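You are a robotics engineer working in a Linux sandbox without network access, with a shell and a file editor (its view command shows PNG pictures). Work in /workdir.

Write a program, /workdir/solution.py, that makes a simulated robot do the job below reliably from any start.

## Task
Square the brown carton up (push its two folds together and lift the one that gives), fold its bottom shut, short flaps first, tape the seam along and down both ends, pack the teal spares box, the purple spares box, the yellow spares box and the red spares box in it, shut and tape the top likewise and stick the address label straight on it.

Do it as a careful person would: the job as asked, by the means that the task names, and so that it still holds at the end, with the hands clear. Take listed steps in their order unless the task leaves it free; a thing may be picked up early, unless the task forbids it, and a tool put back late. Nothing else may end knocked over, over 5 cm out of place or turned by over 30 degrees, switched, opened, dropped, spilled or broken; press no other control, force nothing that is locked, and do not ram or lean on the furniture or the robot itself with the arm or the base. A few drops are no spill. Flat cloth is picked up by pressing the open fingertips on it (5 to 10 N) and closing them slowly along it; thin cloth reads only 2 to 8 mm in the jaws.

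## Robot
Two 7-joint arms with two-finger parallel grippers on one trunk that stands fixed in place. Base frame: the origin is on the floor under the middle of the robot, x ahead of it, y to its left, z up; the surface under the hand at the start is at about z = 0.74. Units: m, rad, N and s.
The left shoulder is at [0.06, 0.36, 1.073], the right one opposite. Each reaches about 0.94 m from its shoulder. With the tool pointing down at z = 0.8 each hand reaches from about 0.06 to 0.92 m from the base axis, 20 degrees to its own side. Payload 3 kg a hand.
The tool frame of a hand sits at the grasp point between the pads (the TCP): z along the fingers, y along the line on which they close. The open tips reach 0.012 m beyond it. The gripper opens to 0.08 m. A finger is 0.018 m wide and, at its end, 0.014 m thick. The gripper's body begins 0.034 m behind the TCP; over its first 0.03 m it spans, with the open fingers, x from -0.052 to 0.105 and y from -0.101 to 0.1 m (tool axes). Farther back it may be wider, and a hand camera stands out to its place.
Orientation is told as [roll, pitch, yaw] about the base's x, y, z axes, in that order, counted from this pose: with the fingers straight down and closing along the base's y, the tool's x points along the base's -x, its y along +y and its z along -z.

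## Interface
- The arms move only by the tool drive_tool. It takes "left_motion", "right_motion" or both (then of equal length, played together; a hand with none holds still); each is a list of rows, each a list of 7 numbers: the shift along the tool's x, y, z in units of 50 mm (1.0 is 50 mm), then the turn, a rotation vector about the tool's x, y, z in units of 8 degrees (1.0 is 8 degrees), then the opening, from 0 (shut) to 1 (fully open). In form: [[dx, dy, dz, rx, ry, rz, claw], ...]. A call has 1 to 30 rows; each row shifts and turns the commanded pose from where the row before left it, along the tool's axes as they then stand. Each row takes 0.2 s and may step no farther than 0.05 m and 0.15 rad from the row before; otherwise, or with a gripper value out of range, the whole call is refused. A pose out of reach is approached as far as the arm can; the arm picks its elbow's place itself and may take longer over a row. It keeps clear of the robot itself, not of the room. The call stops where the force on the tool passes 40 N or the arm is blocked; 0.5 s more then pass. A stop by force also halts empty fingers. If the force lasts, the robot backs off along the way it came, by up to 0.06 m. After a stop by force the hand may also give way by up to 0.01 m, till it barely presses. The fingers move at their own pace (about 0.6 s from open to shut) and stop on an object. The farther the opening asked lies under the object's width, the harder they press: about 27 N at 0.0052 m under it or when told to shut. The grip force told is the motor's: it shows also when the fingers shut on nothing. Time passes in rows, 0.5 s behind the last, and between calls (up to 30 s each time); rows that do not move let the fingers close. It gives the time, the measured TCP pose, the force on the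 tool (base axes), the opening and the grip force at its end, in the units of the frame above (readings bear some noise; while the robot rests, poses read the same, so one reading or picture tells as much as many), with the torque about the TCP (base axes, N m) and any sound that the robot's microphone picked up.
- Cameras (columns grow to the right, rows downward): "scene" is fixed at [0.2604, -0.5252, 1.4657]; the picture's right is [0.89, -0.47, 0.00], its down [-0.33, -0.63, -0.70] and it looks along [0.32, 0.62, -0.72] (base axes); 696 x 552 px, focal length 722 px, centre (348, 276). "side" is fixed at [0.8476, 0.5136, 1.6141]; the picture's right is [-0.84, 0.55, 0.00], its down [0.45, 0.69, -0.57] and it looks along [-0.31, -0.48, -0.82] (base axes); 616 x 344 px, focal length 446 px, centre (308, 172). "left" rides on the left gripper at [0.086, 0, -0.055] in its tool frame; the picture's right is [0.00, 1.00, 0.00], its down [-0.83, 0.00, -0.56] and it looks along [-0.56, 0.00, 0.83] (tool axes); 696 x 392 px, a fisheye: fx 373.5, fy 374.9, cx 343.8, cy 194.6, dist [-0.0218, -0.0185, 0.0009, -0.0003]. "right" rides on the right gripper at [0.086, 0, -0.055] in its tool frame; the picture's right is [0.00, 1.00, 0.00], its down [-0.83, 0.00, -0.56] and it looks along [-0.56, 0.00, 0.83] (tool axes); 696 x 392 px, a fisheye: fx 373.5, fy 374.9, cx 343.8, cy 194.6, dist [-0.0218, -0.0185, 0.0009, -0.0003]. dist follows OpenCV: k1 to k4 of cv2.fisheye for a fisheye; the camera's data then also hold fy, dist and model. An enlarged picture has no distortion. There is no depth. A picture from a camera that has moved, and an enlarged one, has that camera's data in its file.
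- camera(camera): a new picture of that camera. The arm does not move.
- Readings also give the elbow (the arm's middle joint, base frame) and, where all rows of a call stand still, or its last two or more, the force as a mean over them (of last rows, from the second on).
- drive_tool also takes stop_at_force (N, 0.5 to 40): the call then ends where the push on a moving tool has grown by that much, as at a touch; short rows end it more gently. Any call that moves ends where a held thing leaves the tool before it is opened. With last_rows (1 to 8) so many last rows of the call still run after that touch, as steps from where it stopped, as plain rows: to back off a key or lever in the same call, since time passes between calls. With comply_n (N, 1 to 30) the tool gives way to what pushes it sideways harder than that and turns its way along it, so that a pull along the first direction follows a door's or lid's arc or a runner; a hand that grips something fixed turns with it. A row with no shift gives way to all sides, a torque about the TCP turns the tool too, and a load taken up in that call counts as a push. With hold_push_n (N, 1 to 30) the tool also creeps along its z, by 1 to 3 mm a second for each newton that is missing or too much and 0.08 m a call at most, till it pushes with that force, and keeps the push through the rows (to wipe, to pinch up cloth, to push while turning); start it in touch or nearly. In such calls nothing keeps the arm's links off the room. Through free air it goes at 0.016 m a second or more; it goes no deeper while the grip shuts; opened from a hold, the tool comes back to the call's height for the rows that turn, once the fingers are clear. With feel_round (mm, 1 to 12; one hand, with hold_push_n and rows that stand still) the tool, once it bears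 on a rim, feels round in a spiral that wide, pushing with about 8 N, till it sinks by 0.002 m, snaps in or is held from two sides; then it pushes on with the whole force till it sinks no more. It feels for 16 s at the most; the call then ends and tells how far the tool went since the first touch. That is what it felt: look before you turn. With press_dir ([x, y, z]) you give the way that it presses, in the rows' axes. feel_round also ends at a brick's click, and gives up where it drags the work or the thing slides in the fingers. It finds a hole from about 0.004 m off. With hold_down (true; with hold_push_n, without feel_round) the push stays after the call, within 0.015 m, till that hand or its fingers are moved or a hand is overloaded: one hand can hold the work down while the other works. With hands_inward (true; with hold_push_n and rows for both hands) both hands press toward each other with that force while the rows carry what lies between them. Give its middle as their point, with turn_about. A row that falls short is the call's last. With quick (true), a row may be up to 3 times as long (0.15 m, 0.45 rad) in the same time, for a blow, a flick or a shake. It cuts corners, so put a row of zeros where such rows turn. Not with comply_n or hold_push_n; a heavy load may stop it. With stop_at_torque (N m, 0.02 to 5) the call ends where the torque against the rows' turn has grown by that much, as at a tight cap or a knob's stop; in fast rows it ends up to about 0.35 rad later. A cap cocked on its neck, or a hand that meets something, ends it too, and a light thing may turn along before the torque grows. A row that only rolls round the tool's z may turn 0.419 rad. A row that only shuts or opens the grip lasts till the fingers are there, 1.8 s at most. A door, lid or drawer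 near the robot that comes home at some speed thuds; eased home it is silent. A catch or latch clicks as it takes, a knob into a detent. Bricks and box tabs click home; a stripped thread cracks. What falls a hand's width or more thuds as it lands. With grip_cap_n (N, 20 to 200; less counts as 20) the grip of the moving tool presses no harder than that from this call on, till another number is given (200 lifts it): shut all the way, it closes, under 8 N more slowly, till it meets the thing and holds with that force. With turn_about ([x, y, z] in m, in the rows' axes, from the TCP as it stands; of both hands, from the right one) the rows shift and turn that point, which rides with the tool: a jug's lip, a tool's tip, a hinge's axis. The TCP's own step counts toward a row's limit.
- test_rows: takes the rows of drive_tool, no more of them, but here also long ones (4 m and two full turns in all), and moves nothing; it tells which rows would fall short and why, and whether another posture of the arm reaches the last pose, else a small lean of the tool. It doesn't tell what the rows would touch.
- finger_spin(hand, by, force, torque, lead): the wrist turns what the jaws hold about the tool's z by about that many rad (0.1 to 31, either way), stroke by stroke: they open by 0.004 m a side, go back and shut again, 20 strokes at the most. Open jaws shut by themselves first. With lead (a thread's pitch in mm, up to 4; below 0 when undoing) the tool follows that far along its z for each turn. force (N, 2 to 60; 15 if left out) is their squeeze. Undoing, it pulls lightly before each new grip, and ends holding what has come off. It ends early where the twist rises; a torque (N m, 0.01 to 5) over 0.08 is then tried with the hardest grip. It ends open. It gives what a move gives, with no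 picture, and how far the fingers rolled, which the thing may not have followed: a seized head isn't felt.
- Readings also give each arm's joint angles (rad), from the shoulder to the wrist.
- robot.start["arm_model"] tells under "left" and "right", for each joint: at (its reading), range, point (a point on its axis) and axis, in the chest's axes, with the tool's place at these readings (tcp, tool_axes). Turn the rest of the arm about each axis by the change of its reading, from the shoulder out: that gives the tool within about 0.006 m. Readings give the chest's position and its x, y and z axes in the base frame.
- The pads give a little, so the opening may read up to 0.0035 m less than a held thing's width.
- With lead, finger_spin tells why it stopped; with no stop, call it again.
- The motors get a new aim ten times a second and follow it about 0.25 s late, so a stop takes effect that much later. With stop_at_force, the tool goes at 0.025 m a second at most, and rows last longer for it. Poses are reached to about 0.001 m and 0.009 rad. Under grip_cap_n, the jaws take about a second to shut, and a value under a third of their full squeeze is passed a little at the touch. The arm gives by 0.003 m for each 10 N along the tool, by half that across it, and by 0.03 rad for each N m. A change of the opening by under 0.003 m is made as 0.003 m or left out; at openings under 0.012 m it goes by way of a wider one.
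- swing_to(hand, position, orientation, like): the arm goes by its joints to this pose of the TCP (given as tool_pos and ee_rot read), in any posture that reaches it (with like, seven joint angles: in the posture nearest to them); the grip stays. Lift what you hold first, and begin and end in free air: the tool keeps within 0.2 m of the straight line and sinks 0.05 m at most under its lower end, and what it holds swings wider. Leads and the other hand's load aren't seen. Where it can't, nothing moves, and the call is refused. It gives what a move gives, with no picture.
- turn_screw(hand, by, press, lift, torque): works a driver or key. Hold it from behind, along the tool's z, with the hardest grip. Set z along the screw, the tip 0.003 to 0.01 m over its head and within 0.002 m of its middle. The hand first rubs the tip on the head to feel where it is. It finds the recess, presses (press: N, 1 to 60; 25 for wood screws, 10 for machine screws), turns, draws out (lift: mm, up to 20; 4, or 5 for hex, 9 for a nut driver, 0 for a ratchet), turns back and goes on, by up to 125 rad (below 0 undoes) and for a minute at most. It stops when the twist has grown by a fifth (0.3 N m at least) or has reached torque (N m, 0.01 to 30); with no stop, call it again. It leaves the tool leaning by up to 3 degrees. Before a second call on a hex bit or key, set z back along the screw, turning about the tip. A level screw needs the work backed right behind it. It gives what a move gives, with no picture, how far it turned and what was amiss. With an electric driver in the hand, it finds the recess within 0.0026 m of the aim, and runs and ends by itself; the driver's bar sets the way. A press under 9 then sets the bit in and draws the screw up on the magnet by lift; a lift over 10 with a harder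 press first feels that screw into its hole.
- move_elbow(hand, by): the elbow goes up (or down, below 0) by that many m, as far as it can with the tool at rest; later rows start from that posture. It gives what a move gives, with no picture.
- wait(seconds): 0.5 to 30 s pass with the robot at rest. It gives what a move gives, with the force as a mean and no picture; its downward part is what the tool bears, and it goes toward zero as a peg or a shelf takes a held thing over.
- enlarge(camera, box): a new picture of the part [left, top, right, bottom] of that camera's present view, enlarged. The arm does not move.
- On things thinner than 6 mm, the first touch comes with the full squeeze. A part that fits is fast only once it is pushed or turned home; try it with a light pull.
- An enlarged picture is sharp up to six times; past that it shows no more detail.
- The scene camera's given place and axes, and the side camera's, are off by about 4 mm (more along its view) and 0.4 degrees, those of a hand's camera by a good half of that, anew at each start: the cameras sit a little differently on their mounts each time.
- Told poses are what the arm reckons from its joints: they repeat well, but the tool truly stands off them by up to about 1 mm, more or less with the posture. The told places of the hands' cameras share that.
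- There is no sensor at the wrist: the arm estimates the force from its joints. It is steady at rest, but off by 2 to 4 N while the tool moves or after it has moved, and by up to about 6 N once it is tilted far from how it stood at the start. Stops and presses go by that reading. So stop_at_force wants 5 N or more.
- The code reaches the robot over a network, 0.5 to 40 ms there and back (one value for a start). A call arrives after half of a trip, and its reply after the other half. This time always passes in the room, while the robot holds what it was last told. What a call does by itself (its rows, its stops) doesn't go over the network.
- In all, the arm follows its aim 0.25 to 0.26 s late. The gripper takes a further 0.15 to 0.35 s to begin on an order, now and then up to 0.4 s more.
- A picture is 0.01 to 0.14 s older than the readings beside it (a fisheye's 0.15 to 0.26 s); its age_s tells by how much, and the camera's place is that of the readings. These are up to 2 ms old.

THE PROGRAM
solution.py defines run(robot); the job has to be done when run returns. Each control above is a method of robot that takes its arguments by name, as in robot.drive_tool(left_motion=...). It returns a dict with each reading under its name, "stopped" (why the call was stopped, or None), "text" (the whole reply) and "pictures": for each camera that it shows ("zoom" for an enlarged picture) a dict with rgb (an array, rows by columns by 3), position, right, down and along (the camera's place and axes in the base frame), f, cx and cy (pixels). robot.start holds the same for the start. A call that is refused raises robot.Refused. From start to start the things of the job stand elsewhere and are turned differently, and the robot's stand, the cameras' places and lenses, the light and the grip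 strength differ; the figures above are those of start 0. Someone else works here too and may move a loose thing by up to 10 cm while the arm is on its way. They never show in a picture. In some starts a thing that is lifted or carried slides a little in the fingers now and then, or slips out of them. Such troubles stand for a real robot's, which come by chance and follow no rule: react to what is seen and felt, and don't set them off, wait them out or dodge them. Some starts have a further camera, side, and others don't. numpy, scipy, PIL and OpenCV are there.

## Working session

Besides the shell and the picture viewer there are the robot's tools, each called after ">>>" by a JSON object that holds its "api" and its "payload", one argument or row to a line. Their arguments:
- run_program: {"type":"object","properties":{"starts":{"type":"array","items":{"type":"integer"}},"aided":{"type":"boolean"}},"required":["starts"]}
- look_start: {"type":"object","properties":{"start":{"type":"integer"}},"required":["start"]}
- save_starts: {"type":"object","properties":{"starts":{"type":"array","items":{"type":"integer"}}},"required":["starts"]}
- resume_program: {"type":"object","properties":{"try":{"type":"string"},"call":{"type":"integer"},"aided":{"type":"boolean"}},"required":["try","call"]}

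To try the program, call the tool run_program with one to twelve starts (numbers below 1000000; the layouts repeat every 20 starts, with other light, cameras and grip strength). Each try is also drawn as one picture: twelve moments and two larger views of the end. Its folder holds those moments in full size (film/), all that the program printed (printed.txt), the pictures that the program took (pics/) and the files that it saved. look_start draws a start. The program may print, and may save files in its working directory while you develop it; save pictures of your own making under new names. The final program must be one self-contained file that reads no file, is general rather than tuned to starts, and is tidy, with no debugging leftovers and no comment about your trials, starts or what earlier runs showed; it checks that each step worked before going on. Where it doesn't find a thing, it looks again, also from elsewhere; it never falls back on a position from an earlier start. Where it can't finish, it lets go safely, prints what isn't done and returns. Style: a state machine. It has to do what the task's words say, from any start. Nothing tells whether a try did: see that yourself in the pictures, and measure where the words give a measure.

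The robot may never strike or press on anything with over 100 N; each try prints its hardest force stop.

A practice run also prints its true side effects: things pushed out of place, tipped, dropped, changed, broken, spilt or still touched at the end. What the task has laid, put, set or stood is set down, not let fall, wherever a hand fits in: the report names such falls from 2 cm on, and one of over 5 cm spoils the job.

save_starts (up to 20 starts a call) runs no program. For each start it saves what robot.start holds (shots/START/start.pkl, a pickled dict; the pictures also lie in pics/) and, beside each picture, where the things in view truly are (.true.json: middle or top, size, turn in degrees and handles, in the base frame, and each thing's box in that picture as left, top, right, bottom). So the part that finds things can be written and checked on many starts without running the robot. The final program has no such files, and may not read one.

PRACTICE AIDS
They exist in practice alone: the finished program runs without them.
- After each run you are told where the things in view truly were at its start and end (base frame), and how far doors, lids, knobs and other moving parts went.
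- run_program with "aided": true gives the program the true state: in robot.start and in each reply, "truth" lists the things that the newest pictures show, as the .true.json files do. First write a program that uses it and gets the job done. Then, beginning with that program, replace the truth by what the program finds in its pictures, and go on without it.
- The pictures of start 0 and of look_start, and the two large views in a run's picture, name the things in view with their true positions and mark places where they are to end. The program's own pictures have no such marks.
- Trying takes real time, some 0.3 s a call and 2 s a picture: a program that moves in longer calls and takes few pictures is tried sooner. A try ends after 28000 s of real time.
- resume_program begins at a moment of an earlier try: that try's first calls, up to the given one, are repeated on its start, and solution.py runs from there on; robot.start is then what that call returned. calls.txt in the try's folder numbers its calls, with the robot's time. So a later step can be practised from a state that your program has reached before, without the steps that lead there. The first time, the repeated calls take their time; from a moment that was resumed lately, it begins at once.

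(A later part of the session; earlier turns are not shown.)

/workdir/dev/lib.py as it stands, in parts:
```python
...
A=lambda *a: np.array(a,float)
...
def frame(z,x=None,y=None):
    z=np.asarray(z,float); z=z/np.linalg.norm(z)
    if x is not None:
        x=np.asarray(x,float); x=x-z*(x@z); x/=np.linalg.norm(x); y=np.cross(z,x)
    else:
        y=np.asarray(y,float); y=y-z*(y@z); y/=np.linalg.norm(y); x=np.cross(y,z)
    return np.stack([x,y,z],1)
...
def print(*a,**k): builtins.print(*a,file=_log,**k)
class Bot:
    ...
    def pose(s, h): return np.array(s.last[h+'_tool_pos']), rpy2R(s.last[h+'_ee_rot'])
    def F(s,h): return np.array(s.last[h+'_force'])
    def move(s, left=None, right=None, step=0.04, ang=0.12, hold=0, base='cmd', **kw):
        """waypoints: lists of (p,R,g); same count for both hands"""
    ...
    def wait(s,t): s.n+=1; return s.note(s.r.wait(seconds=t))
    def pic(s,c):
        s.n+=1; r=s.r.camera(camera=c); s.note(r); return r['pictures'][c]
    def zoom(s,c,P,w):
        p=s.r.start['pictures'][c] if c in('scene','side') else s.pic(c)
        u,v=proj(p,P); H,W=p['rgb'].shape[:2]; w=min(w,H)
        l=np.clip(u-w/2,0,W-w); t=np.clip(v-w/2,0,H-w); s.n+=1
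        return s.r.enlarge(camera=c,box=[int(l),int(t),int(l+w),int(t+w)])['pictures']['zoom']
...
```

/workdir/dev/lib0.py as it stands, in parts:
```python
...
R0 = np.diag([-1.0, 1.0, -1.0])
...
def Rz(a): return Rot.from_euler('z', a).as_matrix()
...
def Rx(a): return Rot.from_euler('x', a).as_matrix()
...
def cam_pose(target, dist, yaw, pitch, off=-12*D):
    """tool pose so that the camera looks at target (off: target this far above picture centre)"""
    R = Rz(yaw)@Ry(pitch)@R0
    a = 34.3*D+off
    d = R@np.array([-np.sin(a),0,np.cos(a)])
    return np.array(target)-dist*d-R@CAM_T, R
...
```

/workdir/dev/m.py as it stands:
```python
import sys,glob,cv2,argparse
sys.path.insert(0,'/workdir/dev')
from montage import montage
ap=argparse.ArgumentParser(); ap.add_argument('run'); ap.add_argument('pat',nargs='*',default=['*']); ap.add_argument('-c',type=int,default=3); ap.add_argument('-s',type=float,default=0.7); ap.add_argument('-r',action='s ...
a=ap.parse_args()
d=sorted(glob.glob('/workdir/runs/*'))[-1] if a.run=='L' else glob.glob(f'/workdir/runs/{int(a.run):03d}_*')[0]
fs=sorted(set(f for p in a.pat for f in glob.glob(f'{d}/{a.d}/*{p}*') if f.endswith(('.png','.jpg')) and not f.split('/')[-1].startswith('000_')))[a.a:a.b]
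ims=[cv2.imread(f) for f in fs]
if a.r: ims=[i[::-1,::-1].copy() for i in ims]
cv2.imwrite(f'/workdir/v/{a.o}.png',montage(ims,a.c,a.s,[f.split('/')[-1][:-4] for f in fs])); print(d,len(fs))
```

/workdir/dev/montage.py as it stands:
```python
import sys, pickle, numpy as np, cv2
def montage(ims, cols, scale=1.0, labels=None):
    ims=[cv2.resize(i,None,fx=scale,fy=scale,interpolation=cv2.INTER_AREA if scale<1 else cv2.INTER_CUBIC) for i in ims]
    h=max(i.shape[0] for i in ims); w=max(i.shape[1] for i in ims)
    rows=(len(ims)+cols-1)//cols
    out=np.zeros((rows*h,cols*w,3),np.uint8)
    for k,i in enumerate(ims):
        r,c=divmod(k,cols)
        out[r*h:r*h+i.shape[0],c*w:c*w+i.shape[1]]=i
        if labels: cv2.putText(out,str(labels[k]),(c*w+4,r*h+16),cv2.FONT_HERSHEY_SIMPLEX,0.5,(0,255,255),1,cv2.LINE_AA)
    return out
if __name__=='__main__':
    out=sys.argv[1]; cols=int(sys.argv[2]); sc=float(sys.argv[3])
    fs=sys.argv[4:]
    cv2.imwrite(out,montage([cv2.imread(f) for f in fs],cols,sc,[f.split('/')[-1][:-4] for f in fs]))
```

View /workdir/v/m.png

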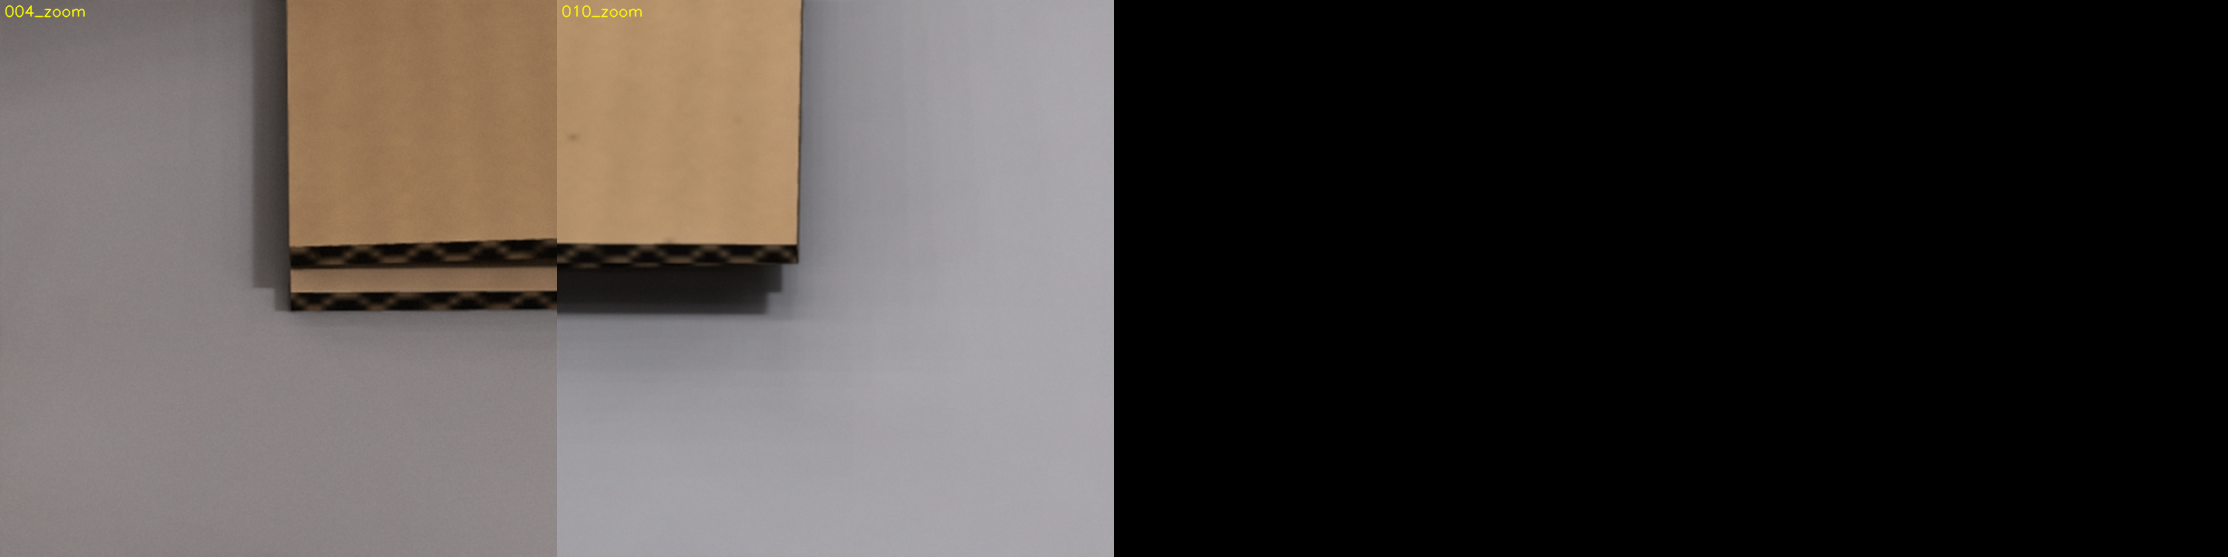

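```bash
cd /workdir && cat > solution.py <<'EOF'
import sys; sys.path.insert(0,'/workdir/dev')
from lib import *
def run(robot):
    b = Bot(robot)
    Q=np.eye(3)
    def WW():
        t=b.T['brown carton left wall']['centre']; C=A(t[0],t[1]-0.03,0.74)
        return (lambda x,y,z: C+A(x,y,z))
    def st(tag):
        t=b.T['brown carton left wall']; print(tag,'Lz %.4f Rz %.4f'%(b.pose('left')[0][2]-.74,b.pose('right')[0][2]-.74),b.F('left')[1:],b.F('right')[1:],'ang',t['now'],'piv',t['pivot'][2])
    g=0.5
    for name,ll,lr,zl,zr in (('A',0,0,0.0135,0.0145),('B',10,-10,0.0145,0.016),('C',10,0,0.0145,0.0205),('D',10,15,0.0145,0.0215),('E',10,10,0.0145,0.016)):
        W=WW(); print(name)
        RL=Q@Rx(-ll*D)@Rz(-90*D)@R0; RR=Q@Rx(lr*D)@Rz(-90*D)@R0
        b.move(left=[(W(0,0.13,0.1),RL,g),(W(0,0.13,0.02),)],right=[(W(0,-0.29,0.1),RR,g),(W(0,-0.29,0.025),)])
        b.move(left=(W(0,0.12,zl),),right=(W(0,-0.282,zr),),step=0.005)
        b.move(left=(W(0,0.106,zl),),right=(W(0,-0.267,zr),),step=0.003,hold=2); st('push')
        for dz in (0.003,0.007,0.012):
            b.move(right=(W(0,-0.267,zr+dz),),step=0.002,hold=2); st(f' up {dz}')
        if b.T['brown carton left wall']['now']>3: break
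        b.move(right=(W(0,-0.267,zr),),step=0.004)
        b.move(left=(W(0,0.13,zl),),right=(W(0,-0.29,zr),),step=0.01)
        b.move(left=(W(0,0.13,0.1),),right=(W(0,-0.29,0.1),))
EOF
```

```text
(no output)
```

>>> {"api": "run_program", "payload": {
  "starts": [19],
  "aided": true
}}

```text
start 19: the program ran to its end; ended at 12 s after 6 calls; force stops 0; side effects: spares is still touched; spares right is still touched; spares back is still touched; spares left is still touched; picture: runs/010_start19/film.png
truly, at the start (base frame, m): brown carton middle [0.573, -0.035, 0.742], turned -90.0 degrees; teal spares box middle [0.604, 0.352, 0.76], turned 169.0 degrees; brown carton inside top [0.528, -0.035, 0.823], turned -90.0 degrees; purple spares box middle [0.569, 0.201, 0.761], turned 141.0 degrees; yellow spares box middle [0.436, 0.169, 0.756], turned 78.0 degrees; red spares box middle [0.763, 0.076, 0.752], turned 166.0 degrees; address label middle [0.73, 0.215, 0.815], turned -90.0 degrees; brown carton back wall middle [0.573, -0.195, 0.751], turned to 178.0 degrees (shut 90.0, open 0.0); brown carton back top flap middle [0.664, -0.195, 0.751], turned to 0.0 degrees (shut 90.0, open 0.0); brown carton back bottom flap middle [0.482, -0.195, 0.751], turned to 0.0 degrees (shut 90.0, open 0.0); brown carton front top flap middle [0.664, -0.035, 0.742], turned to 0.0 degrees (shut 90.0, open 0.0); brown carton left wall middle [0.573, -0.005, 0.748], turned to 2.0 degrees (shut 90.0, open 0.0); brown carton left top flap middle [0.66, -0.005, 0.748], turned to 0.0 degrees (shut 90.0, open 0.0); red tape gun middle [0.604, -0.441, 0.769], turned 10.0 degrees; brown carton front bottom flap middle [0.482, -0.035, 0.742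], turned to 0.0 degrees (shut 90.0, open 0.0); brown carton left bottom flap middle [0.486, -0.005, 0.748], turned to 0.0 degrees (shut 90.0, open 0.0)
truly, at the end (base frame, m): brown carton middle [0.574, -0.035, 0.742], turned -90.0 degrees; teal spares box middle [0.604, 0.352, 0.76], turned 169.0 degrees; brown carton inside top [0.529, -0.035, 0.823], turned -90.0 degrees; purple spares box middle [0.569, 0.201, 0.761], turned 141.0 degrees; yellow spares box middle [0.436, 0.169, 0.756], turned 78.0 degrees; red spares box middle [0.763, 0.076, 0.752], turned 166.0 degrees; address label middle [0.73, 0.215, 0.815], turned -90.0 degrees; brown carton left wall middle [0.574, -0.004, 0.754], turned to 6.1 degrees (shut 90.0, open 0.0); brown carton back wall middle [0.573, -0.194, 0.763], turned to 173.9 degrees (shut 90.0, open 0.0); brown carton left top flap middle [0.661, -0.005, 0.754], turned to 0.0 degrees (shut 90.0, open 0.0); brown carton left bottom flap middle [0.486, -0.004, 0.754], turned to 0.0 degrees (shut 90.0, open 0.0); brown carton right top flap middle [0.661, -0.225, 0.75], turned to -0.0 degrees (shut 90.0, open 0.0); red tape gun middle [0.604, -0.441, 0.769], turned 10.0 degrees; brown carton back bottom flap middle [0.482, -0.194, 0.763], turned to 0.0 degrees (shut 90.0, open 0.0); brown carton front top flap middle [0.665, -0.035, 0.742], turned to 0.0 degrees (shut 90.0, open 0.0); brown carton back top flap middle [0.665, -0.194, 0.763], turned to 0.0 degrees (shut 90.0, open 0.0)
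truly, parts that move: brown carton back wall turns from 90 (shut) to 0 (open) degrees: 178 at the start, 173.9 to 178 on the way, 173.9 at the end; brown carton back top flap turns from 90 (shut) to 0 (open) degrees: 0 at the start, 0 to 0 on the way, 0 at the end; brown carton back bottom flap turns from 90 (shut) to 0 (open) degrees: 0 at the start, 0 to 0 on the way, 0 at the end; brown carton front top flap turns from 90 (shut) to 0 (open) degrees: 0 at the start, 0 to 0 on the way, 0 at the end; brown carton left wall turns from 90 (shut) to 0 (open) degrees: 2 at the start, 2 to 6.1 on the way, 6.1 at the end; brown carton left top flap turns from 90 (shut) to 0 (open) degrees: 0 at the start, 0 to 0 on the way, 0 at the end; brown carton front bottom flap turns from 90 (shut) to 0 (open) degrees: 0 at the start, 0 to 0 on the way, 0 at the end; brown carton left bottom flap turns from 90 (shut) to 0 (open) degrees: 0 at the start, 0 to 0 on the way, 0 at the end
```

```bash
cd /workdir && dev/L | grep -v off
```

```text
A
push Lz 0.0139 Rz 0.0157 [26.5  6.5] [-27.2   2.3] ang 2.0 piv 0.749
 up 0.003 Lz 0.0139 Rz 0.0175 [26.7  6.4] [-26.6   0.7] ang 2.6 piv 0.751
 up 0.007 Lz 0.0139 Rz 0.0219 [26.6  6.3] [-25.2   0.3] ang 4.2 piv 0.756
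 up 0.012 Lz 0.0139 Rz 0.0270 [26.7  6.2] [-25.8   1.1] ang 6.1 piv 0.761
```

```bash
cd /workdir && cat > dev/steps.py <<'EOF'
from lib import *
def carton_frame(b):
    c=b.T['brown carton']; C=A(*c['centre']); C[2]=0.74; Q=Rz((c['yaw']+90)*D)
    return (lambda x,y,z: C+Q@A(x,y,z)),Q
def wall(b):
    for n in ('left','right'):
        if f'brown carton {n} wall' in b.fresh: return b.T[f'brown carton {n} wall']['now']
    return 180-b.T['brown carton back wall']['now']
def sq_pts(W,a):
    pre=np.interp(a,[2,8,20,40],[0.013,0.011,0.003,0.001]); s=np.sin(a*D); c=np.cos(a*D)
    return W(0,0.119+0.0035*s-pre,0.0135), W(0,-0.119-0.16*c-0.0035*s+pre,0.0145+0.16*(s-np.sin(2*D)))
def square1(b,upto=45,g=0.5):
    W,Q=carton_frame(b); R=Q@Rz(-90*D)@R0
    b.move(left=[(W(0,0.13,0.1),R,g),(W(0,0.13,0.02),)],right=[(W(0,-0.29,0.1),R,g),(W(0,-0.29,0.025),)])
    b.move(left=(W(0,0.12,0.0135),),right=(W(0,-0.282,0.0145),),step=0.005)
    l,r=sq_pts(W,2); b.move(left=(l,),right=(r,),step=0.003,hold=1)
    return W,Q
EOF
cat > solution.py <<'EOF'
import sys; sys.path.insert(0,'/workdir/dev')
from steps import *
def run(robot):
    b = Bot(robot)
    W,Q=square1(b)
    def st(tag): print(tag,b.F('left'),b.F('right'),'ang',wall(b),b.T['brown carton']['centre'],b.T['brown carton']['tilt'])
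    for a0,a1 in ((2,8),(8,14),(14,20),(20,30),(30,40),(40,48)):
        P=[sq_pts(W,a) for a in np.linspace(a0,a1,5)[1:]]
        b.move(left=[(p[0],) for p in P],right=[(p[1],) for p in P],hold=2); st(f'arc {a1}')
    b.pic('scene')
    b.move(right=[(b.cmd['right'][0]+Q@A(0,-0.02,0),)],step=0.004,hold=2); st('rel')
    b.move(right=[(b.cmd['right'][0]+Q@A(0,-0.06,0),)],step=0.01,hold=2); st('rel2')
    b.wait(10); st('10s'); b.pic('scene')
EOF
```

```text
(no output)
```

>>> {"api": "run_program", "payload": {
  "starts": [19],
  "aided": true
}}

```text
start 19: the program ran to its end; ended at 33 s after 14 calls; force stops 0; side effects: none; picture: runs/011_start19/film.png
truly, at the start (base frame, m): brown carton middle [0.573, -0.035, 0.742], turned -90.0 degrees; teal spares box middle [0.604, 0.352, 0.76], turned 169.0 degrees; brown carton inside top [0.528, -0.035, 0.823], turned -90.0 degrees; purple spares box middle [0.569, 0.201, 0.761], turned 141.0 degrees; yellow spares box middle [0.436, 0.169, 0.756], turned 78.0 degrees; red spares box middle [0.763, 0.076, 0.752], turned 166.0 degrees; address label middle [0.73, 0.215, 0.815], turned -90.0 degrees; brown carton back wall middle [0.573, -0.195, 0.751], turned to 178.0 degrees (shut 90.0, open 0.0); brown carton back top flap middle [0.664, -0.195, 0.751], turned to 0.0 degrees (shut 90.0, open 0.0); brown carton back bottom flap middle [0.482, -0.195, 0.751], turned to 0.0 degrees (shut 90.0, open 0.0); brown carton front top flap middle [0.664, -0.035, 0.742], turned to 0.0 degrees (shut 90.0, open 0.0); brown carton left wall middle [0.573, -0.005, 0.748], turned to 2.0 degrees (shut 90.0, open 0.0); brown carton left top flap middle [0.66, -0.005, 0.748], turned to 0.0 degrees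 (shut 90.0, open 0.0); red tape gun middle [0.604, -0.441, 0.769], turned 10.0 degrees; brown carton front bottom flap middle [0.482, -0.035, 0.742], turned to 0.0 degrees (shut 90.0, open 0.0); brown carton left bottom flap middle [0.486, -0.005, 0.748], turned to 0.0 degrees (shut 90.0, open 0.0)
truly, at the end (base frame, m): brown carton middle [0.573, -0.034, 0.742], turned -90.0 degrees; teal spares box middle [0.604, 0.352, 0.76], turned 169.0 degrees; brown carton inside top [0.529, -0.034, 0.823], turned -90.0 degrees; purple spares box middle [0.569, 0.201, 0.761], turned 141.0 degrees; yellow spares box middle [0.436, 0.169, 0.756], turned 78.0 degrees; red spares box middle [0.763, 0.076, 0.752], turned 166.0 degrees; address label middle [0.73, 0.215, 0.815], turned -90.0 degrees; brown carton left wall middle [0.573, -0.003, 0.758], turned to 9.2 degrees (shut 90.0, open 0.0); brown carton left top flap middle [0.661, -0.003, 0.758], turned to 0.0 degrees (shut 90.0, open 0.0); brown carton left bottom flap middle [0.486, -0.003, 0.758], turned to 0.0 degrees (shut 90.0, open 0.0); red tape gun middle [0.604, -0.441, 0.769], turned 10.0 degrees; brown carton front top flap middle [0.664, -0.034, 0.742], turned to 0.0 degrees (shut 90.0, open 0.0); brown carton front bottom flap middle [0.482, -0.034, 0.742], turned to 0.0 degrees (shut 90.0, open 0.0); brown carton back wall middle [0.573, -0.192, 0.771], turned to 170.8 degrees (shut 90.0, open 0.0); brown carton right top flap middle [0.661, -0.224, 0.754], turned to -0.0 degrees (shut 90.0, open 0.0); brown carton back bottom flap middle [0.482, -0.192, 0.771], turned to 0.0 degrees (shut 90.0, open 0.0)
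truly, parts that move: brown carton back wall turns from 90 (shut) to 0 (open) degrees: 178 at the start, 132.8 to 178 on the way, 170.8 at the end; brown carton back top flap turns from 90 (shut) to 0 (open) degrees: 0 at the start, 0 to 0 on the way, 0 at the end; brown carton back bottom flap turns from 90 (shut) to 0 (open) degrees: 0 at the start, 0 to 0 on the way, 0 at the end; brown carton front top flap turns from 90 (shut) to 0 (open) degrees: 0 at the start, 0 to 0 on the way, 0 at the end; brown carton left wall turns from 90 (shut) to 0 (open) degrees: 2 at the start, 2 to 47.2 on the way, 9.2 at the end; brown carton left top flap turns from 90 (shut) to 0 (open) degrees: 0 at the start, 0 to 0 on the way, 0 at the end; brown carton front bottom flap turns from 90 (shut) to 0 (open) degrees: 0 at the start, 0 to 0 on the way, 0 at the end; brown carton left bottom flap turns from 90 (shut) to 0 (open) degrees: 0 at the start, 0 to 0 on the way, 0 at the end
```

```bash
cd /workdir && dev/L | grep -v off;  python3 dev/m.py L -c 4 -s 0.7
```

```text
arc 8 [-1.2 23.5  5.4] [  1.6 -22.5   1.7] ang 7.9 [0.574, -0.034, 0.742] 0
arc 14 [-0.6 15.1  3.9] [  2.  -15.7   1.2] ang 14.1 [0.574, -0.034, 0.742] 0
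arc 20 [-0.4  7.   2.6] [ 0.7 -7.4  0.6] ang 17.4 [0.573, -0.034, 0.744] 1
arc 30 [0.3 6.6 1.6] [ 1.8 -5.5  2.1] ang 26.9 [0.573, -0.033, 0.744] 1
arc 40 [-0.1  3.8  1.2] [ 1.7 -4.6  0.6] ang 38.3 [0.573, -0.033, 0.743] 1
arc 48 [ 0.1  2.7 -0.7] [ 1.6 -3.2  0.4] ang 47.2 [0.573, -0.033, 0.742] 0
rel [0.  0.5 0.5] [ 1.5 -1.   0.2] ang 30.3 [0.573, -0.034, 0.753] 6
rel2 [-0.3 -0.1  0.2] [ 0.9 -0.4  1.4] ang 9.2 [0.573, -0.034, 0.742] 0
10s [-0.3 -0.2  0.1] [ 1.1 -0.4  0.9] ang 9.2 [0.573, -0.034, 0.742] 0
/workdir/runs/011_start19 2
```

View /workdir/v/m.png

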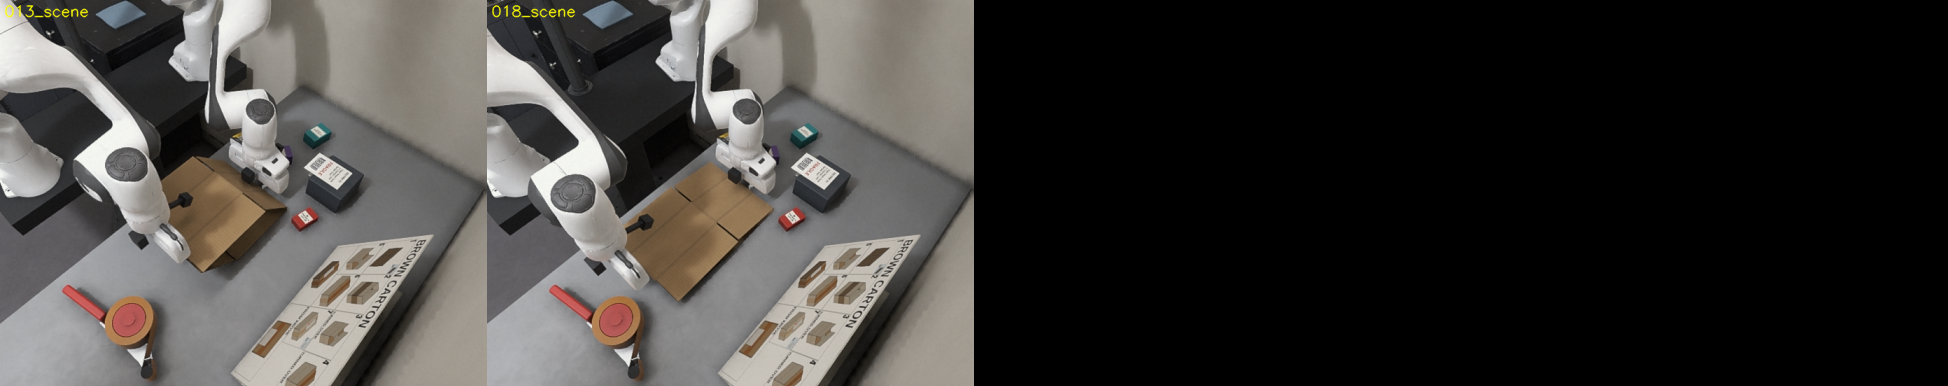

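```bash
cd /workdir && cat > dev/kin.py <<'EOF'
import numpy as np, pickle
from scipy.spatial.transform import Rotation as Rot
_s=pickle.load(open('/workdir/shots/19/start.pkl','rb'))
def _rot(a,t):
    K=np.array([[0,-a[2],a[1]],[a[2],0,-a[0]],[-a[1],a[0],0]]); return np.eye(3)+np.sin(t)*K+(1-np.cos(t))*K@K
class Arm:
    def __init__(s,h,start=_s):
        m=start['arm_model'][h]; s.q0=np.array(m['at']); s.lim=np.array(m['range']); o=np.array(start['chest position'])
        s.P=np.array(m['point'])+o; s.A=np.array(m['axis']); s.A/=np.linalg.norm(s.A,axis=1,keepdims=True)
        s.t=np.array(m['tcp'])+o; s.R=np.array(m['tool_axes']).T; u,_,v=np.linalg.svd(s.R); s.R=u@v
    def fk(s,q):
        R=np.eye(3); t=np.zeros(3); P=[];Ax=[]
        for i in range(7):
            P.append(R@s.P[i]+t); Ax.append(R@s.A[i])
            Q=_rot(s.A[i],q[i]-s.q0[i]); t=t+R@(s.P[i]-Q@s.P[i]); R=R@Q
        return R@s.t+t,R@s.R,np.array(P),np.array(Ax)
    def ik(s,p,R,q,it=60,centre=0.15):
        q=np.array(q,float); mid=s.lim.mean(1); hw=(s.lim[:,1]-s.lim[:,0])/2
        for k in range(it):
            t,Q,P,Ax=s.fk(q); e=np.r_[p-t,0.3*Rot.from_matrix(R@Q.T).as_rotvec()]
            J=np.vstack([np.cross(Ax,t-P).T,0.3*Ax.T]); Ji=J.T@np.linalg.inv(J@J.T+1e-4*np.eye(6))
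            x=(q-mid)/hw; g=-centre*x**5*(k<it-8)
            dq=Ji@e+(np.eye(7)-Ji@J)@g; n=np.abs(dq).max()
            q=np.clip(q+dq*min(1,0.3/max(n,1e-9)),s.lim[:,0],s.lim[:,1])
            if n<1e-4: break
        return q,np.linalg.norm(e)
    def margin(s,q): return np.minimum(q-s.lim[:,0],s.lim[:,1]-q).min()
    def sols(s,p,R,n=30,seed=0):
        rng=np.random.default_rng(seed); out=[]
        for _ in range(n):
            q,e=s.ik(np.array(p,float),R,rng.uniform(s.lim[:,0],s.lim[:,1])*[.6,.5,.6,1,1,1,1],it=120)
            if e<2e-3 and all(np.abs(q-o).max()>0.8 for o in out): out.append(q)
        return sorted(out,key=lambda q:-s.margin(q))
ARM={h:Arm(h) for h in('left','right')}
EOF
python3 - <<'EOF'
import sys; sys.path.insert(0,'/workdir/dev')
from lib import *
from kin import *
a=ARM['right']
for name,p,R in [('+x camdown',[0.55,-0.15,1.12],frame([1,0,0],x=[0,0,-1])),('+x camup',[0.55,-0.15,1.12],frame([1,0,0],x=[0,0,1])),('+y camdown',[0.55,-0.1,1.12],frame([0,1,0],x=[0,0,-1])),('+y camup',[0.55,-0.1,1.12],frame([0,1,0],x=[0,0,1])),('45 camup',[0.55,-0.1,1.12],frame([1,1,0],x=[0,0,1])),('45 camdown',[0.55,-0.1,1.12],frame([1,1,0],x=[0,0,-1]))]:
    print(name)
    for q in a.sols(p,R)[:5]: print('  ',np.round(q,2),round(a.margin(q),2),'elbow',np.round(a.fk(q)[2][3],2))
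EOF
```

```text
+x camdown
   [-0.72 -0.71  1.19  2.5  -2.49  0.48 -3.06] 0.38 elbow [-0.03 -0.18  1.33]
   [ 1.87 -1.09 -1.3   2.71 -2.74  1.44  1.9 ] 0.12 elbow [ 0.22 -0.59  1.24]
   [-1.26  1.13  1.82  2.71 -2.76  1.45  1.87] 0.1 elbow [ 0.22 -0.6   1.23]
   [-0.98 -1.68  1.52  2.42  2.76  0.28 -1.14] 0.05 elbow [-0.05 -0.05  1.04]
+x camup
   [ 0.42 -0.28  0.11  2.6  -2.42  0.87 -0.48] 0.44 elbow [ 0.05 -0.36  1.4 ]
   [-1.51  0.6   2.08  2.66 -2.54  1.2  -0.87] 0.33 elbow [ 0.14 -0.5   1.36]
+y camdown
   [-0.68  0.06  0.81  2.29  1.63  1.45 -2.34] 0.75 elbow [ 0.16 -0.36  1.39]
   [ 0.6   0.04 -0.48  2.29  1.67  1.5  -2.33] 0.74 elbow [ 0.15 -0.34  1.39]
   [-1.61 -0.3   1.65  2.3   1.83  1.74 -2.3 ] 0.73 elbow [ 0.15 -0.26  1.37]
   [ 1.86 -1.03 -1.47  2.35  0.92  0.62 -2.11] 0.69 elbow [ 0.22 -0.59  1.24]
   [-1.28  1.06  1.68  2.35  0.89  0.6  -2.09] 0.67 elbow [ 0.22 -0.6   1.24]
+y camup
   [-0.48  0.05  0.62  2.29  1.64  1.46  0.81] 0.74 elbow [ 0.15 -0.36  1.39]
   [ 0.38  0.04 -0.26  2.29  1.66  1.49  0.81] 0.74 elbow [ 0.15 -0.35  1.39]
   [-1.62 -0.27  1.67  2.3   1.81  1.72  0.84] 0.74 elbow [ 0.15 -0.27  1.38]
   [ 1.84 -0.58 -1.55  2.3   1.32  0.98  0.84] 0.74 elbow [ 0.18 -0.5   1.34]
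   [-1.3   0.77  1.63  2.32  1.18  0.82  0.9 ] 0.72 elbow [ 0.2  -0.55  1.3 ]
45 camup
   [ 0.97 -0.26 -0.55  2.52  2.61  0.75  0.26] 0.25 elbow [ 0.09 -0.4   1.4 ]
   [-0.26 -0.29  0.65  2.56  2.62  0.9   0.54] 0.25 elbow [ 0.05 -0.3   1.39]
   [-1.54  0.55  1.97  2.47  2.67  0.58 -0.11] 0.19 elbow [ 0.14 -0.49  1.36]
45 camdown
   [ 0.49 -0.23 -0.08  2.54  2.61  0.81 -2.77] 0.26 elbow [ 0.07 -0.36  1.4 ]
   [-0.54 -0.39  0.93  2.57  2.63  0.96 -2.49] 0.23 elbow [ 0.03 -0.26  1.38]
   [-1.22  1.69  1.64  2.42 -2.86  0.43  1.23] 0.0 elbow [ 0.24 -0.63  1.04]
   [ 1.92 -1.69 -1.5   2.42 -2.86  0.42  1.24] 0.0 elbow [ 0.24 -0.63  1.04]
```

```bash
cd /workdir && cat >> dev/steps.py <<'EOF'
ROLLER=A(0.141,-0.050,0.0); BLADE=A(0.130,-0.0245,0); HANDLE_Y=-0.017
def gun_frame(b):
    t=b.T['red tape gun']; G=A(*t['centre']); return G,Rz(t['yaw']*D)
def gunstate(b):
    t=b.T['red tape gun']; p,R=b.pose('right')
    return f"gun{'' if 'red tape gun' in b.fresh else '(stale)'} c_in_tool={np.round(R.T@(A(*t['centre'])-p)*1000)} h={np.round(R.T@(A(*t['handles'][0])-p)*1000) if 'handles' in t else None} F={b.F('right')} T={b.last['right_wrist_torque']} w={b.last['right_grip_width']} gf={b.last['right_gripper_force']}"
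EOF
cat > solution.py <<'EOF'
import sys; sys.path.insert(0,'/workdir/dev')
from steps import *
def run(robot):
    b = Bot(robot)
    G,Q=gun_frame(b); gx=-0.06
    p=G+Q@A(gx,HANDLE_Y,0); R=Q@R0
    b.move(right=[(p+A(0,0,0.15),R,0.7),(p,)]); print(gunstate(b))
    b.go('right',g=0,hold=3); print(gunstate(b))
    b.go('right',p+A(0,0,0.05),step=0.01,hold=2); print(gunstate(b)); b.zoom('scene',p,220)
    b.go('right',p+A(0,0,0.3),step=0.03,hold=2); print(gunstate(b))
    rol=R0.T@(ROLLER-A(gx,HANDLE_Y,0))
    def tool(P,phi):
        R=Ry(phi*D)@frame([0,1,0],x=[0,0,1]); return (A(*P)-R@rol,R)
    b.go('right',*tool([0.62,-0.2,0.85],0),hold=2); print(gunstate(b))
    p,R=cam_pose([0.57,-0.2,0.80],0.40,-90*D,-45*D); b.go('left',p,R)
    b.zoom('left',[0.57,-0.2,0.86],330)
    b.go('right',*tool([0.62,-0.2,0.775],0)); print(gunstate(b))
    b.go('right',*tool([0.62,-0.2,0.755],0),stop_at_force=5); print(gunstate(b),b.pose('right')[0]+b.pose('right')[1]@rol)
    b.cmd['right']=b.pose('right'); z=(b.pose('right')[0]+b.pose('right')[1]@rol)[2]-0.0015
    b.go('right',*tool([0.62,-0.2,z],0),hold=2); print(gunstate(b)); b.zoom('left',[0.6,-0.2,0.78],150)
    for x in (0.60,0.57,0.53):
        b.go('right',*tool([x,-0.2,z],0),step=0.006,hold=2); print(x,gunstate(b)); b.zoom('left',[0.58,-0.2,0.78],170)
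    b.go('right',*tool([0.53,-0.2,z+0.03],0),step=0.006,hold=2); print('lift',gunstate(b)); b.zoom('left',[0.58,-0.2,0.78],170)
    b.zoom('scene',[0.58,-0.2,0.78],170)
    print(list(b.T)); print(b.last['text'])
EOF
```

```text
(no output)
```

>>> {"api": "run_program", "payload": {
  "starts": [19],
  "aided": true
}}

```text
start 19: the program ran to its end; ended at 30 s after 27 calls; force stops 0; side effects: sc gun is still touched; picture: runs/012_start19/film.png
truly, at the start (base frame, m): brown carton middle [0.573, -0.035, 0.742], turned -90.0 degrees; teal spares box middle [0.604, 0.352, 0.76], turned 169.0 degrees; brown carton inside top [0.528, -0.035, 0.823], turned -90.0 degrees; purple spares box middle [0.569, 0.201, 0.761], turned 141.0 degrees; yellow spares box middle [0.436, 0.169, 0.756], turned 78.0 degrees; red spares box middle [0.763, 0.076, 0.752], turned 166.0 degrees; address label middle [0.73, 0.215, 0.815], turned -90.0 degrees; brown carton back wall middle [0.573, -0.195, 0.751], turned to 178.0 degrees (shut 90.0, open 0.0); brown carton back top flap middle [0.664, -0.195, 0.751], turned to 0.0 degrees (shut 90.0, open 0.0); brown carton back bottom flap middle [0.482, -0.195, 0.751], turned to 0.0 degrees (shut 90.0, open 0.0); brown carton front top flap middle [0.664, -0.035, 0.742], turned to 0.0 degrees (shut 90.0, open 0.0); brown carton left wall middle [0.573, -0.005, 0.748], turned to 2.0 degrees (shut 90.0, open 0.0); brown carton left top flap middle [0.66, -0.005, 0.748], turned to 0.0 degrees (shut 90.0, open 0.0); red tape gun middle [0.604, -0.441, 0.769], turned 10.0 degrees; brown carton front bottom flap middle [0.482, -0.035, 0.742], turned to 0.0 degrees (shut 90.0, open 0.0); brown carton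 left bottom flap middle [0.486, -0.005, 0.748], turned to 0.0 degrees (shut 90.0, open 0.0)
truly, at the end (base frame, m): brown carton middle [0.573, -0.035, 0.742], turned -90.0 degrees; teal spares box middle [0.604, 0.352, 0.76], turned 169.0 degrees; brown carton inside top [0.528, -0.035, 0.823], turned -90.0 degrees; purple spares box middle [0.569, 0.201, 0.761], turned 141.0 degrees; yellow spares box middle [0.436, 0.169, 0.756], turned 78.0 degrees; red spares box middle [0.763, 0.076, 0.752], turned 166.0 degrees; address label middle [0.73, 0.215, 0.815], turned -90.0 degrees; red tape gun middle [0.581, -0.2, 0.933], turned 20.0 degrees; brown carton left wall middle [0.573, -0.005, 0.748], turned to 2.0 degrees (shut 90.0, open 0.0); brown carton back wall middle [0.573, -0.195, 0.751], turned to 178.0 degrees (shut 90.0, open 0.0); brown carton right wall middle [0.573, -0.225, 0.745], turned to 2.0 degrees (shut 90.0, open 0.0); brown carton left bottom flap middle [0.486, -0.005, 0.748], turned to 0.0 degrees (shut 90.0, open 0.0); brown carton left top flap middle [0.66, -0.005, 0.748], turned to 0.0 degrees (shut 90.0, open 0.0); brown carton back bottom flap middle [0.482, -0.195, 0.751], turned to 0.0 degrees (shut 90.0, open 0.0); brown carton right bottom flap middle [0.486, -0.225, 0.745], turned to 0.0 degrees (shut 90.0, open 0.0); brown carton back top flap middle [0.664, -0.195, 0.751], turned to 0.0 degrees (shut 90.0, open 0.0)
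truly, parts that move: brown carton back wall turns from 90 (shut) to 0 (open) degrees: 178 at the start, 178 to 178 on the way, 178 at the end; brown carton back top flap turns from 90 (shut) to 0 (open) degrees: 0 at the start, 0 to 0 on the way, 0 at the end; brown carton back bottom flap turns from 90 (shut) to 0 (open) degrees: 0 at the start, 0 to 0 on the way, 0 at the end; brown carton front top flap turns from 90 (shut) to 0 (open) degrees: 0 at the start, 0 to 0 on the way, -0 at the end; brown carton left wall turns from 90 (shut) to 0 (open) degrees: 2 at the start, 2 to 2 on the way, 2 at the end; brown carton left top flap turns from 90 (shut) to 0 (open) degrees: 0 at the start, 0 to 0 on the way, 0 at the end; brown carton front bottom flap turns from 90 (shut) to 0 (open) degrees: 0 at the start, 0 to 0 on the way, 0 at the end; brown carton left bottom flap turns from 90 (shut) to 0 (open) degrees: 0 at the start, 0 to 0 on the way, 0 at the end
```

```bash
cd /workdir && dev/L | grep -v -e off -e '^left' -e '^chest'; cat > dev/m.py <<'EOF'
import sys,glob,cv2,argparse,json
sys.path.insert(0,'/workdir/dev')
from montage import montage
ap=argparse.ArgumentParser(); ap.add_argument('run'); ap.add_argument('pat',nargs='*',default=['*']); ap.add_argument('-c',type=int,default=3); ap.add_argument('-s',type=float,default=0.7); ap.add_argument('-a',type=int,default=0); ap.add_argument('-b',type=int,default=None); ap.add_argument('-d',default='pics'); ap.add_argument('-o',default='m')
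a=ap.parse_args()
d=sorted(glob.glob('/workdir/runs/*'))[-1] if a.run=='L' else glob.glob(f'/workdir/runs/{int(a.run):03d}_*')[0]
fs=sorted(set(f for p in a.pat for f in glob.glob(f'{d}/{a.d}/*{p}*') if f.endswith(('.png','.jpg')) and not f.split('/')[-1].startswith('000_')))[a.a:a.b]
def rd(f):
    i=cv2.imread(f)
    try:
        if json.load(open(f[:-4]+'.json'))['down'][2]>0: i=i[::-1,::-1].copy()
    except Exception: pass
    return i
cv2.imwrite(f'/workdir/v/{a.o}.png',montage([rd(f) for f in fs],min(a.c,len(fs)),a.s,[f.split('/')[-1][:-4] for f in fs])); print(d,len(fs))
EOF
python3 dev/m.py L zoom -c 4 -s 0.65
```

```text
gun c_in_tool=[-60.  17.   1.] h=[34. -0.  0.] F=[ 1.   0.6 -0.1] T=[0.0, 0.06, 0.02] w=0.056 gf=0.0
gun c_in_tool=[-60.  17.  -0.] h=[33.  0. -0.] F=[ 0.5 -0.2 -0.5] T=[0.21, 0.19, -0.01] w=0.0218 gf=35.7
gun c_in_tool=[-60.  17.  -1.] h=[34.  0.  0.] F=[ 1.3 -1.6 -3.7] T=[0.14, 0.52, -0.01] w=0.0218 gf=36.0
gun c_in_tool=[-61.  18.   0.] h=[33. -0.  0.] F=[ 1.3 -0.2 -3.5] T=[-0.1, 0.52, 0.11] w=0.0218 gf=36.3
gun c_in_tool=[-60.  18.  -0.] h=[33.  0.  0.] F=[ 2.6  1.1 -1.4] T=[-0.02, 0.31, 0.08] w=0.0218 gf=35.3
gun c_in_tool=[-60.  17.   0.] h=[33.  0.  0.] F=[ 2.5  0.9 -2.5] T=[0.1, 0.2, -0.06] w=0.0218 gf=35.9
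STOP stopped in row 1 (right hand): the force on the tool changed by as much as was asked; the 
gun c_in_tool=[-60.  17.   0.] h=[34. -0.  0.] F=[ 1.4  1.2 -2.6] T=[0.08, 0.22, -0.06] w=0.0218 gf=36.1 [ 0.6196 -0.2007  0.7645]
gun c_in_tool=[-60.  18.   0.] h=[33. -0.  0.] F=[1.3 1.8 3.3] T=[0.17, 0.41, -0.07] w=0.0218 gf=36.2
0.6 gun c_in_tool=[-60.  17.  -0.] h=[33. -0. -0.] F=[3.3 1.  4.3] T=[0.16, 0.31, 0.02] w=0.0218 gf=35.5
0.57 gun c_in_tool=[-60.  18.  -0.] h=[33. -0. -0.] F=[4.5 1.2 5.5] T=[-0.03, 0.44, 0.13] w=0.0218 gf=35.9
0.53 gun c_in_tool=[-60.  17.  -0.] h=[33.  0. -0.] F=[3.3 1.5 4.6] T=[0.32, 0.41, 0.06] w=0.0218 gf=35.7
lift gun c_in_tool=[-60.  18.  -0.] h=[33.  0. -0.] F=[ 2.1  1.5 -2.8] T=[0.06, 0.42, -0.09] w=0.0218 gf=36.3
['brown carton', 'teal spares box', 'brown carton inside', 'purple spares box', 'yellow spares box', 'red spares box', 'address label', 'brown carton back wall', 'brown carton back top flap', 'brown carton back bottom flap', 'brown carton front top flap', 'brown carton left wall', 'brown carton left top flap', 'red tape gun', 'brown carton front bottom flap', 'brown carton left bottom flap', 'label feeder', 'white plug', 'brown carton right wall', 'brown carton right bottom flap', 'brown carton right top flap']
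time: 29.6
right_tool_pos: [0.5631, -0.1997, 0.9931]
right_ee_rot: [1.19, 1.566, -0.379]
right_force: [2.1, 1.5, -2.8]
right_mean force: [2.09, 1.24, -2.82]
right_wrist_torque: [0.06, 0.42, -0.09]
right_grip_width: 0.0218
right_gripper_force: 36.3
right_joint angles: [-0.106, 0.33, 0.005, 2.238, 1.482, 1.623, 0.565]
right_elbow: [0.2391, -0.3791, 1.345]
right joints allow a turn about the tool's z of: [1.396, -4.189]
/workdir/runs/012_start19 8
```

View /workdir/v/m.png

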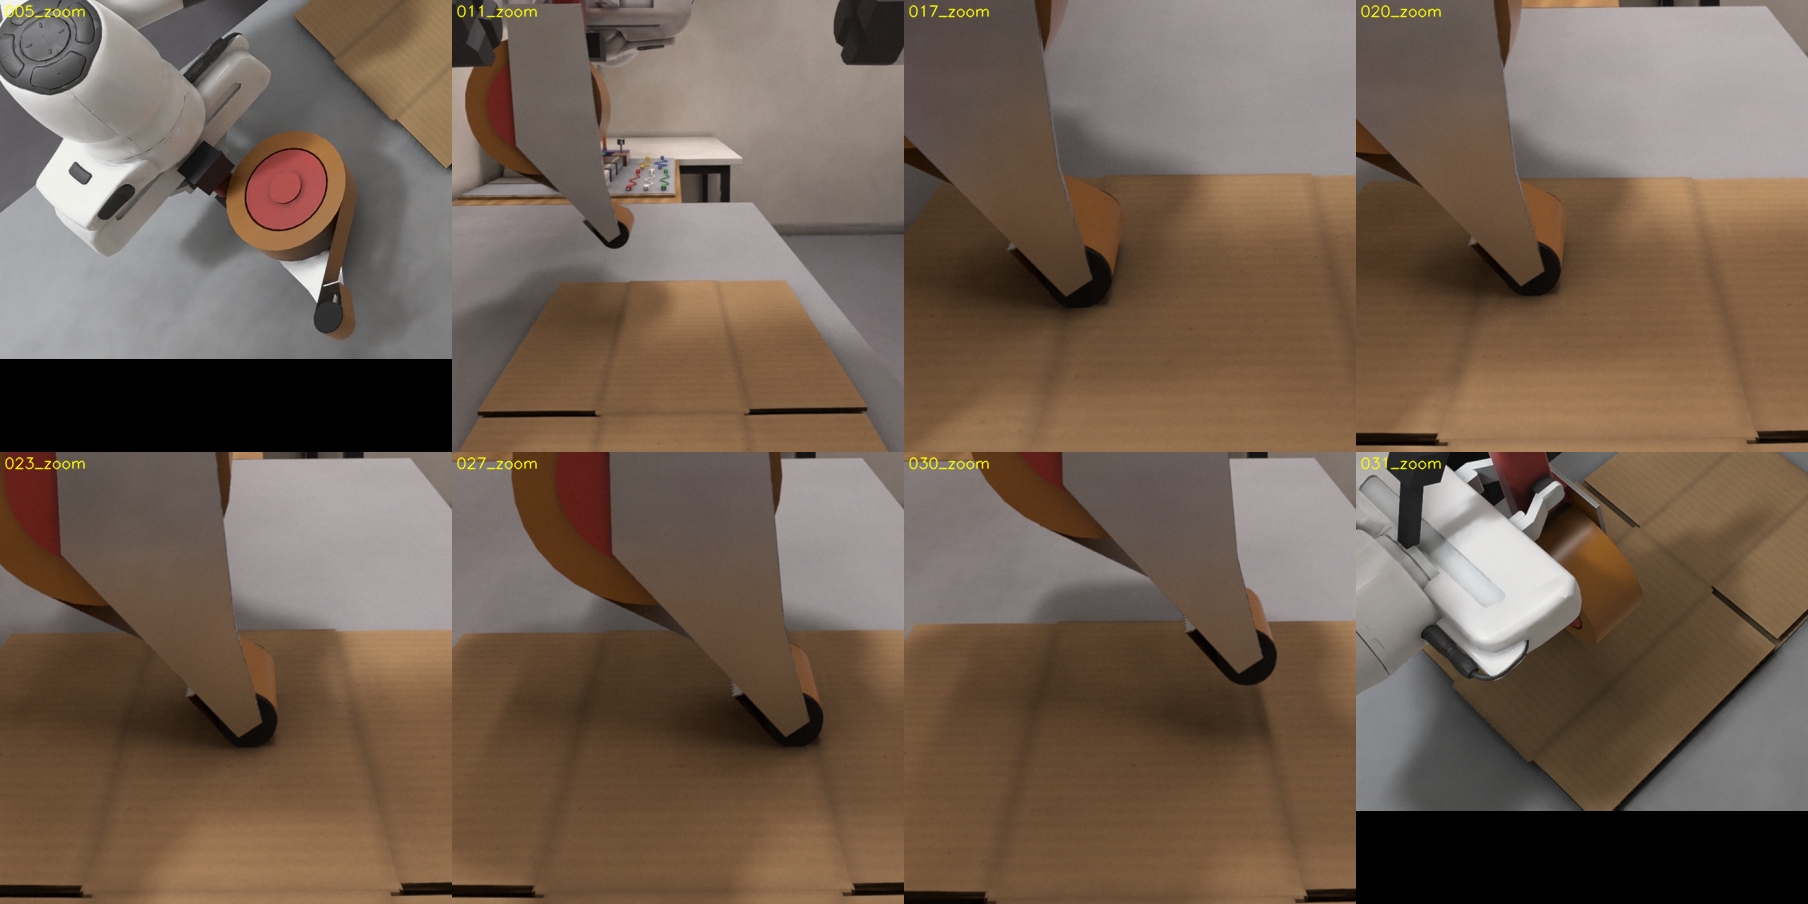

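```bash
cd /workdir && cat > dev/steps.py <<'EOF'
from lib import *
def carton_frame(b):
    c=b.T['brown carton']; C=A(*c['centre']); C[2]=0.74; Q=Rz((c['yaw']+90)*D)
    return (lambda x,y,z: C+Q@A(x,y,z)),Q
def wall(b):
    for n in ('left','right'):
        if f'brown carton {n} wall' in b.fresh: return b.T[f'brown carton {n} wall']['now']
    return 180-b.T['brown carton back wall']['now']
ROLLER=A(0.141,-0.050,0.0); BLADE=A(0.130,-0.0245,0); HANDLE_Y=-0.017
def gun_frame(b):
    t=b.T['red tape gun']; G=A(*t['centre']); return G,Rz(t['yaw']*D)
def gunstate(b):
    t=b.T['red tape gun']; p,R=b.pose('right')
    return f"gun{'' if 'red tape gun' in b.fresh else '(stale)'} c={np.round(R.T@(A(*t['centre'])-p)*1000)} F={b.F('right')} T={b.last['right_wrist_torque']}"
EDGE=A(0.009,0,0.012)
def diamond(W,Q,a,be,yB,g=0.6,drop=0.0):
    """both tool poses for wall angle a, roll be (deg), lower corner at yB"""
    pre=np.interp(a,[2,8,20,40,70],[0.013,0.011,0.004,0.002,0.001]); t=0.0035
    al,ar=be*D,(a-be)*D
    zB=t*max(np.cos(al),np.cos(ar))
    out=[]
    for s,l,own,oth,d in ((1,0.22,al,ar,0.002+drop),(-1,0.16,ar,al,0.007+drop)):
        lean=np.clip(oth/D-27,0,60)
        R=Q@Rx(-s*lean*D)@Rz(s*90*D)@R0
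        y=yB+s*(l*np.cos(own)+t*np.sin(max(own,oth))-pre); z=zB+l*np.sin(own)-d
        out.append((W(0,y,z)-R@EDGE,R,g))
    return out
def roll(a): return np.interp(a,[0,16,60,180],[0,0,30,90])
def square(b,amax,log=True):
    W,Q=carton_frame(b); g=0.6
    l,r=diamond(W,Q,2,0,-0.11)
    def st(tag): print(tag,b.F('left'),b.F('right'),'ang',wall(b),b.T['brown carton']['centre'],b.T['brown carton']['tilt'],b.T['brown carton']['yaw'])
    b.move(left=[(W(0,0.13,0.1),l[1],g),(W(0,0.13,0.02),),(W(0,0.121,0.0135),)],right=[(W(0,-0.29,0.1),r[1],g),(W(0,-0.29,0.025),),(W(0,-0.282,0.0145),)])
    b.move(left=l,right=r,step=0.003,hold=1)
    yB=lambda a: np.interp(a,[2,30,130],[-0.11,-0.11,-0.09])
    drop=lambda a: np.interp(a,[30,90],[0,0.004])
    L=[2,8,20,40,60,80,100,115,amax]
    for a0,a1 in zip(L,L[1:]):
        P=[diamond(W,Q,a,roll(a),yB(a),drop=drop(a)) for a in np.linspace(a0,a1,7)[1:]]
        b.move(left=[p[0] for p in P],right=[p[1] for p in P],hold=2); st(f'arc {a1}')
    b.pic('scene')
    for a0,a1 in ((amax,110),(110,100),(100,92)):
        P=[diamond(W,Q,a,roll(a),yB(a),drop=0.004) for a in np.linspace(a0,a1,5)[1:]]
        b.move(left=[p[0] for p in P],right=[p[1] for p in P],hold=2); st(f'back {a1}')
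    return W,Q,yB,st
EOF
cat > solution.py <<'EOF'
import sys; sys.path.insert(0,'/workdir/dev')
from steps import *
def run(robot):
    b = Bot(robot)
    W,Q,yB,st=square(b,130)
    for a in (86,80,74,68):
        l,r=diamond(W,Q,a,roll(a),yB(a),drop=0.004); b.move(left=l,right=r,step=0.005,hold=2); st(f'back {a}')
    b.pic('scene')
EOF
```

```text
(no output)
```

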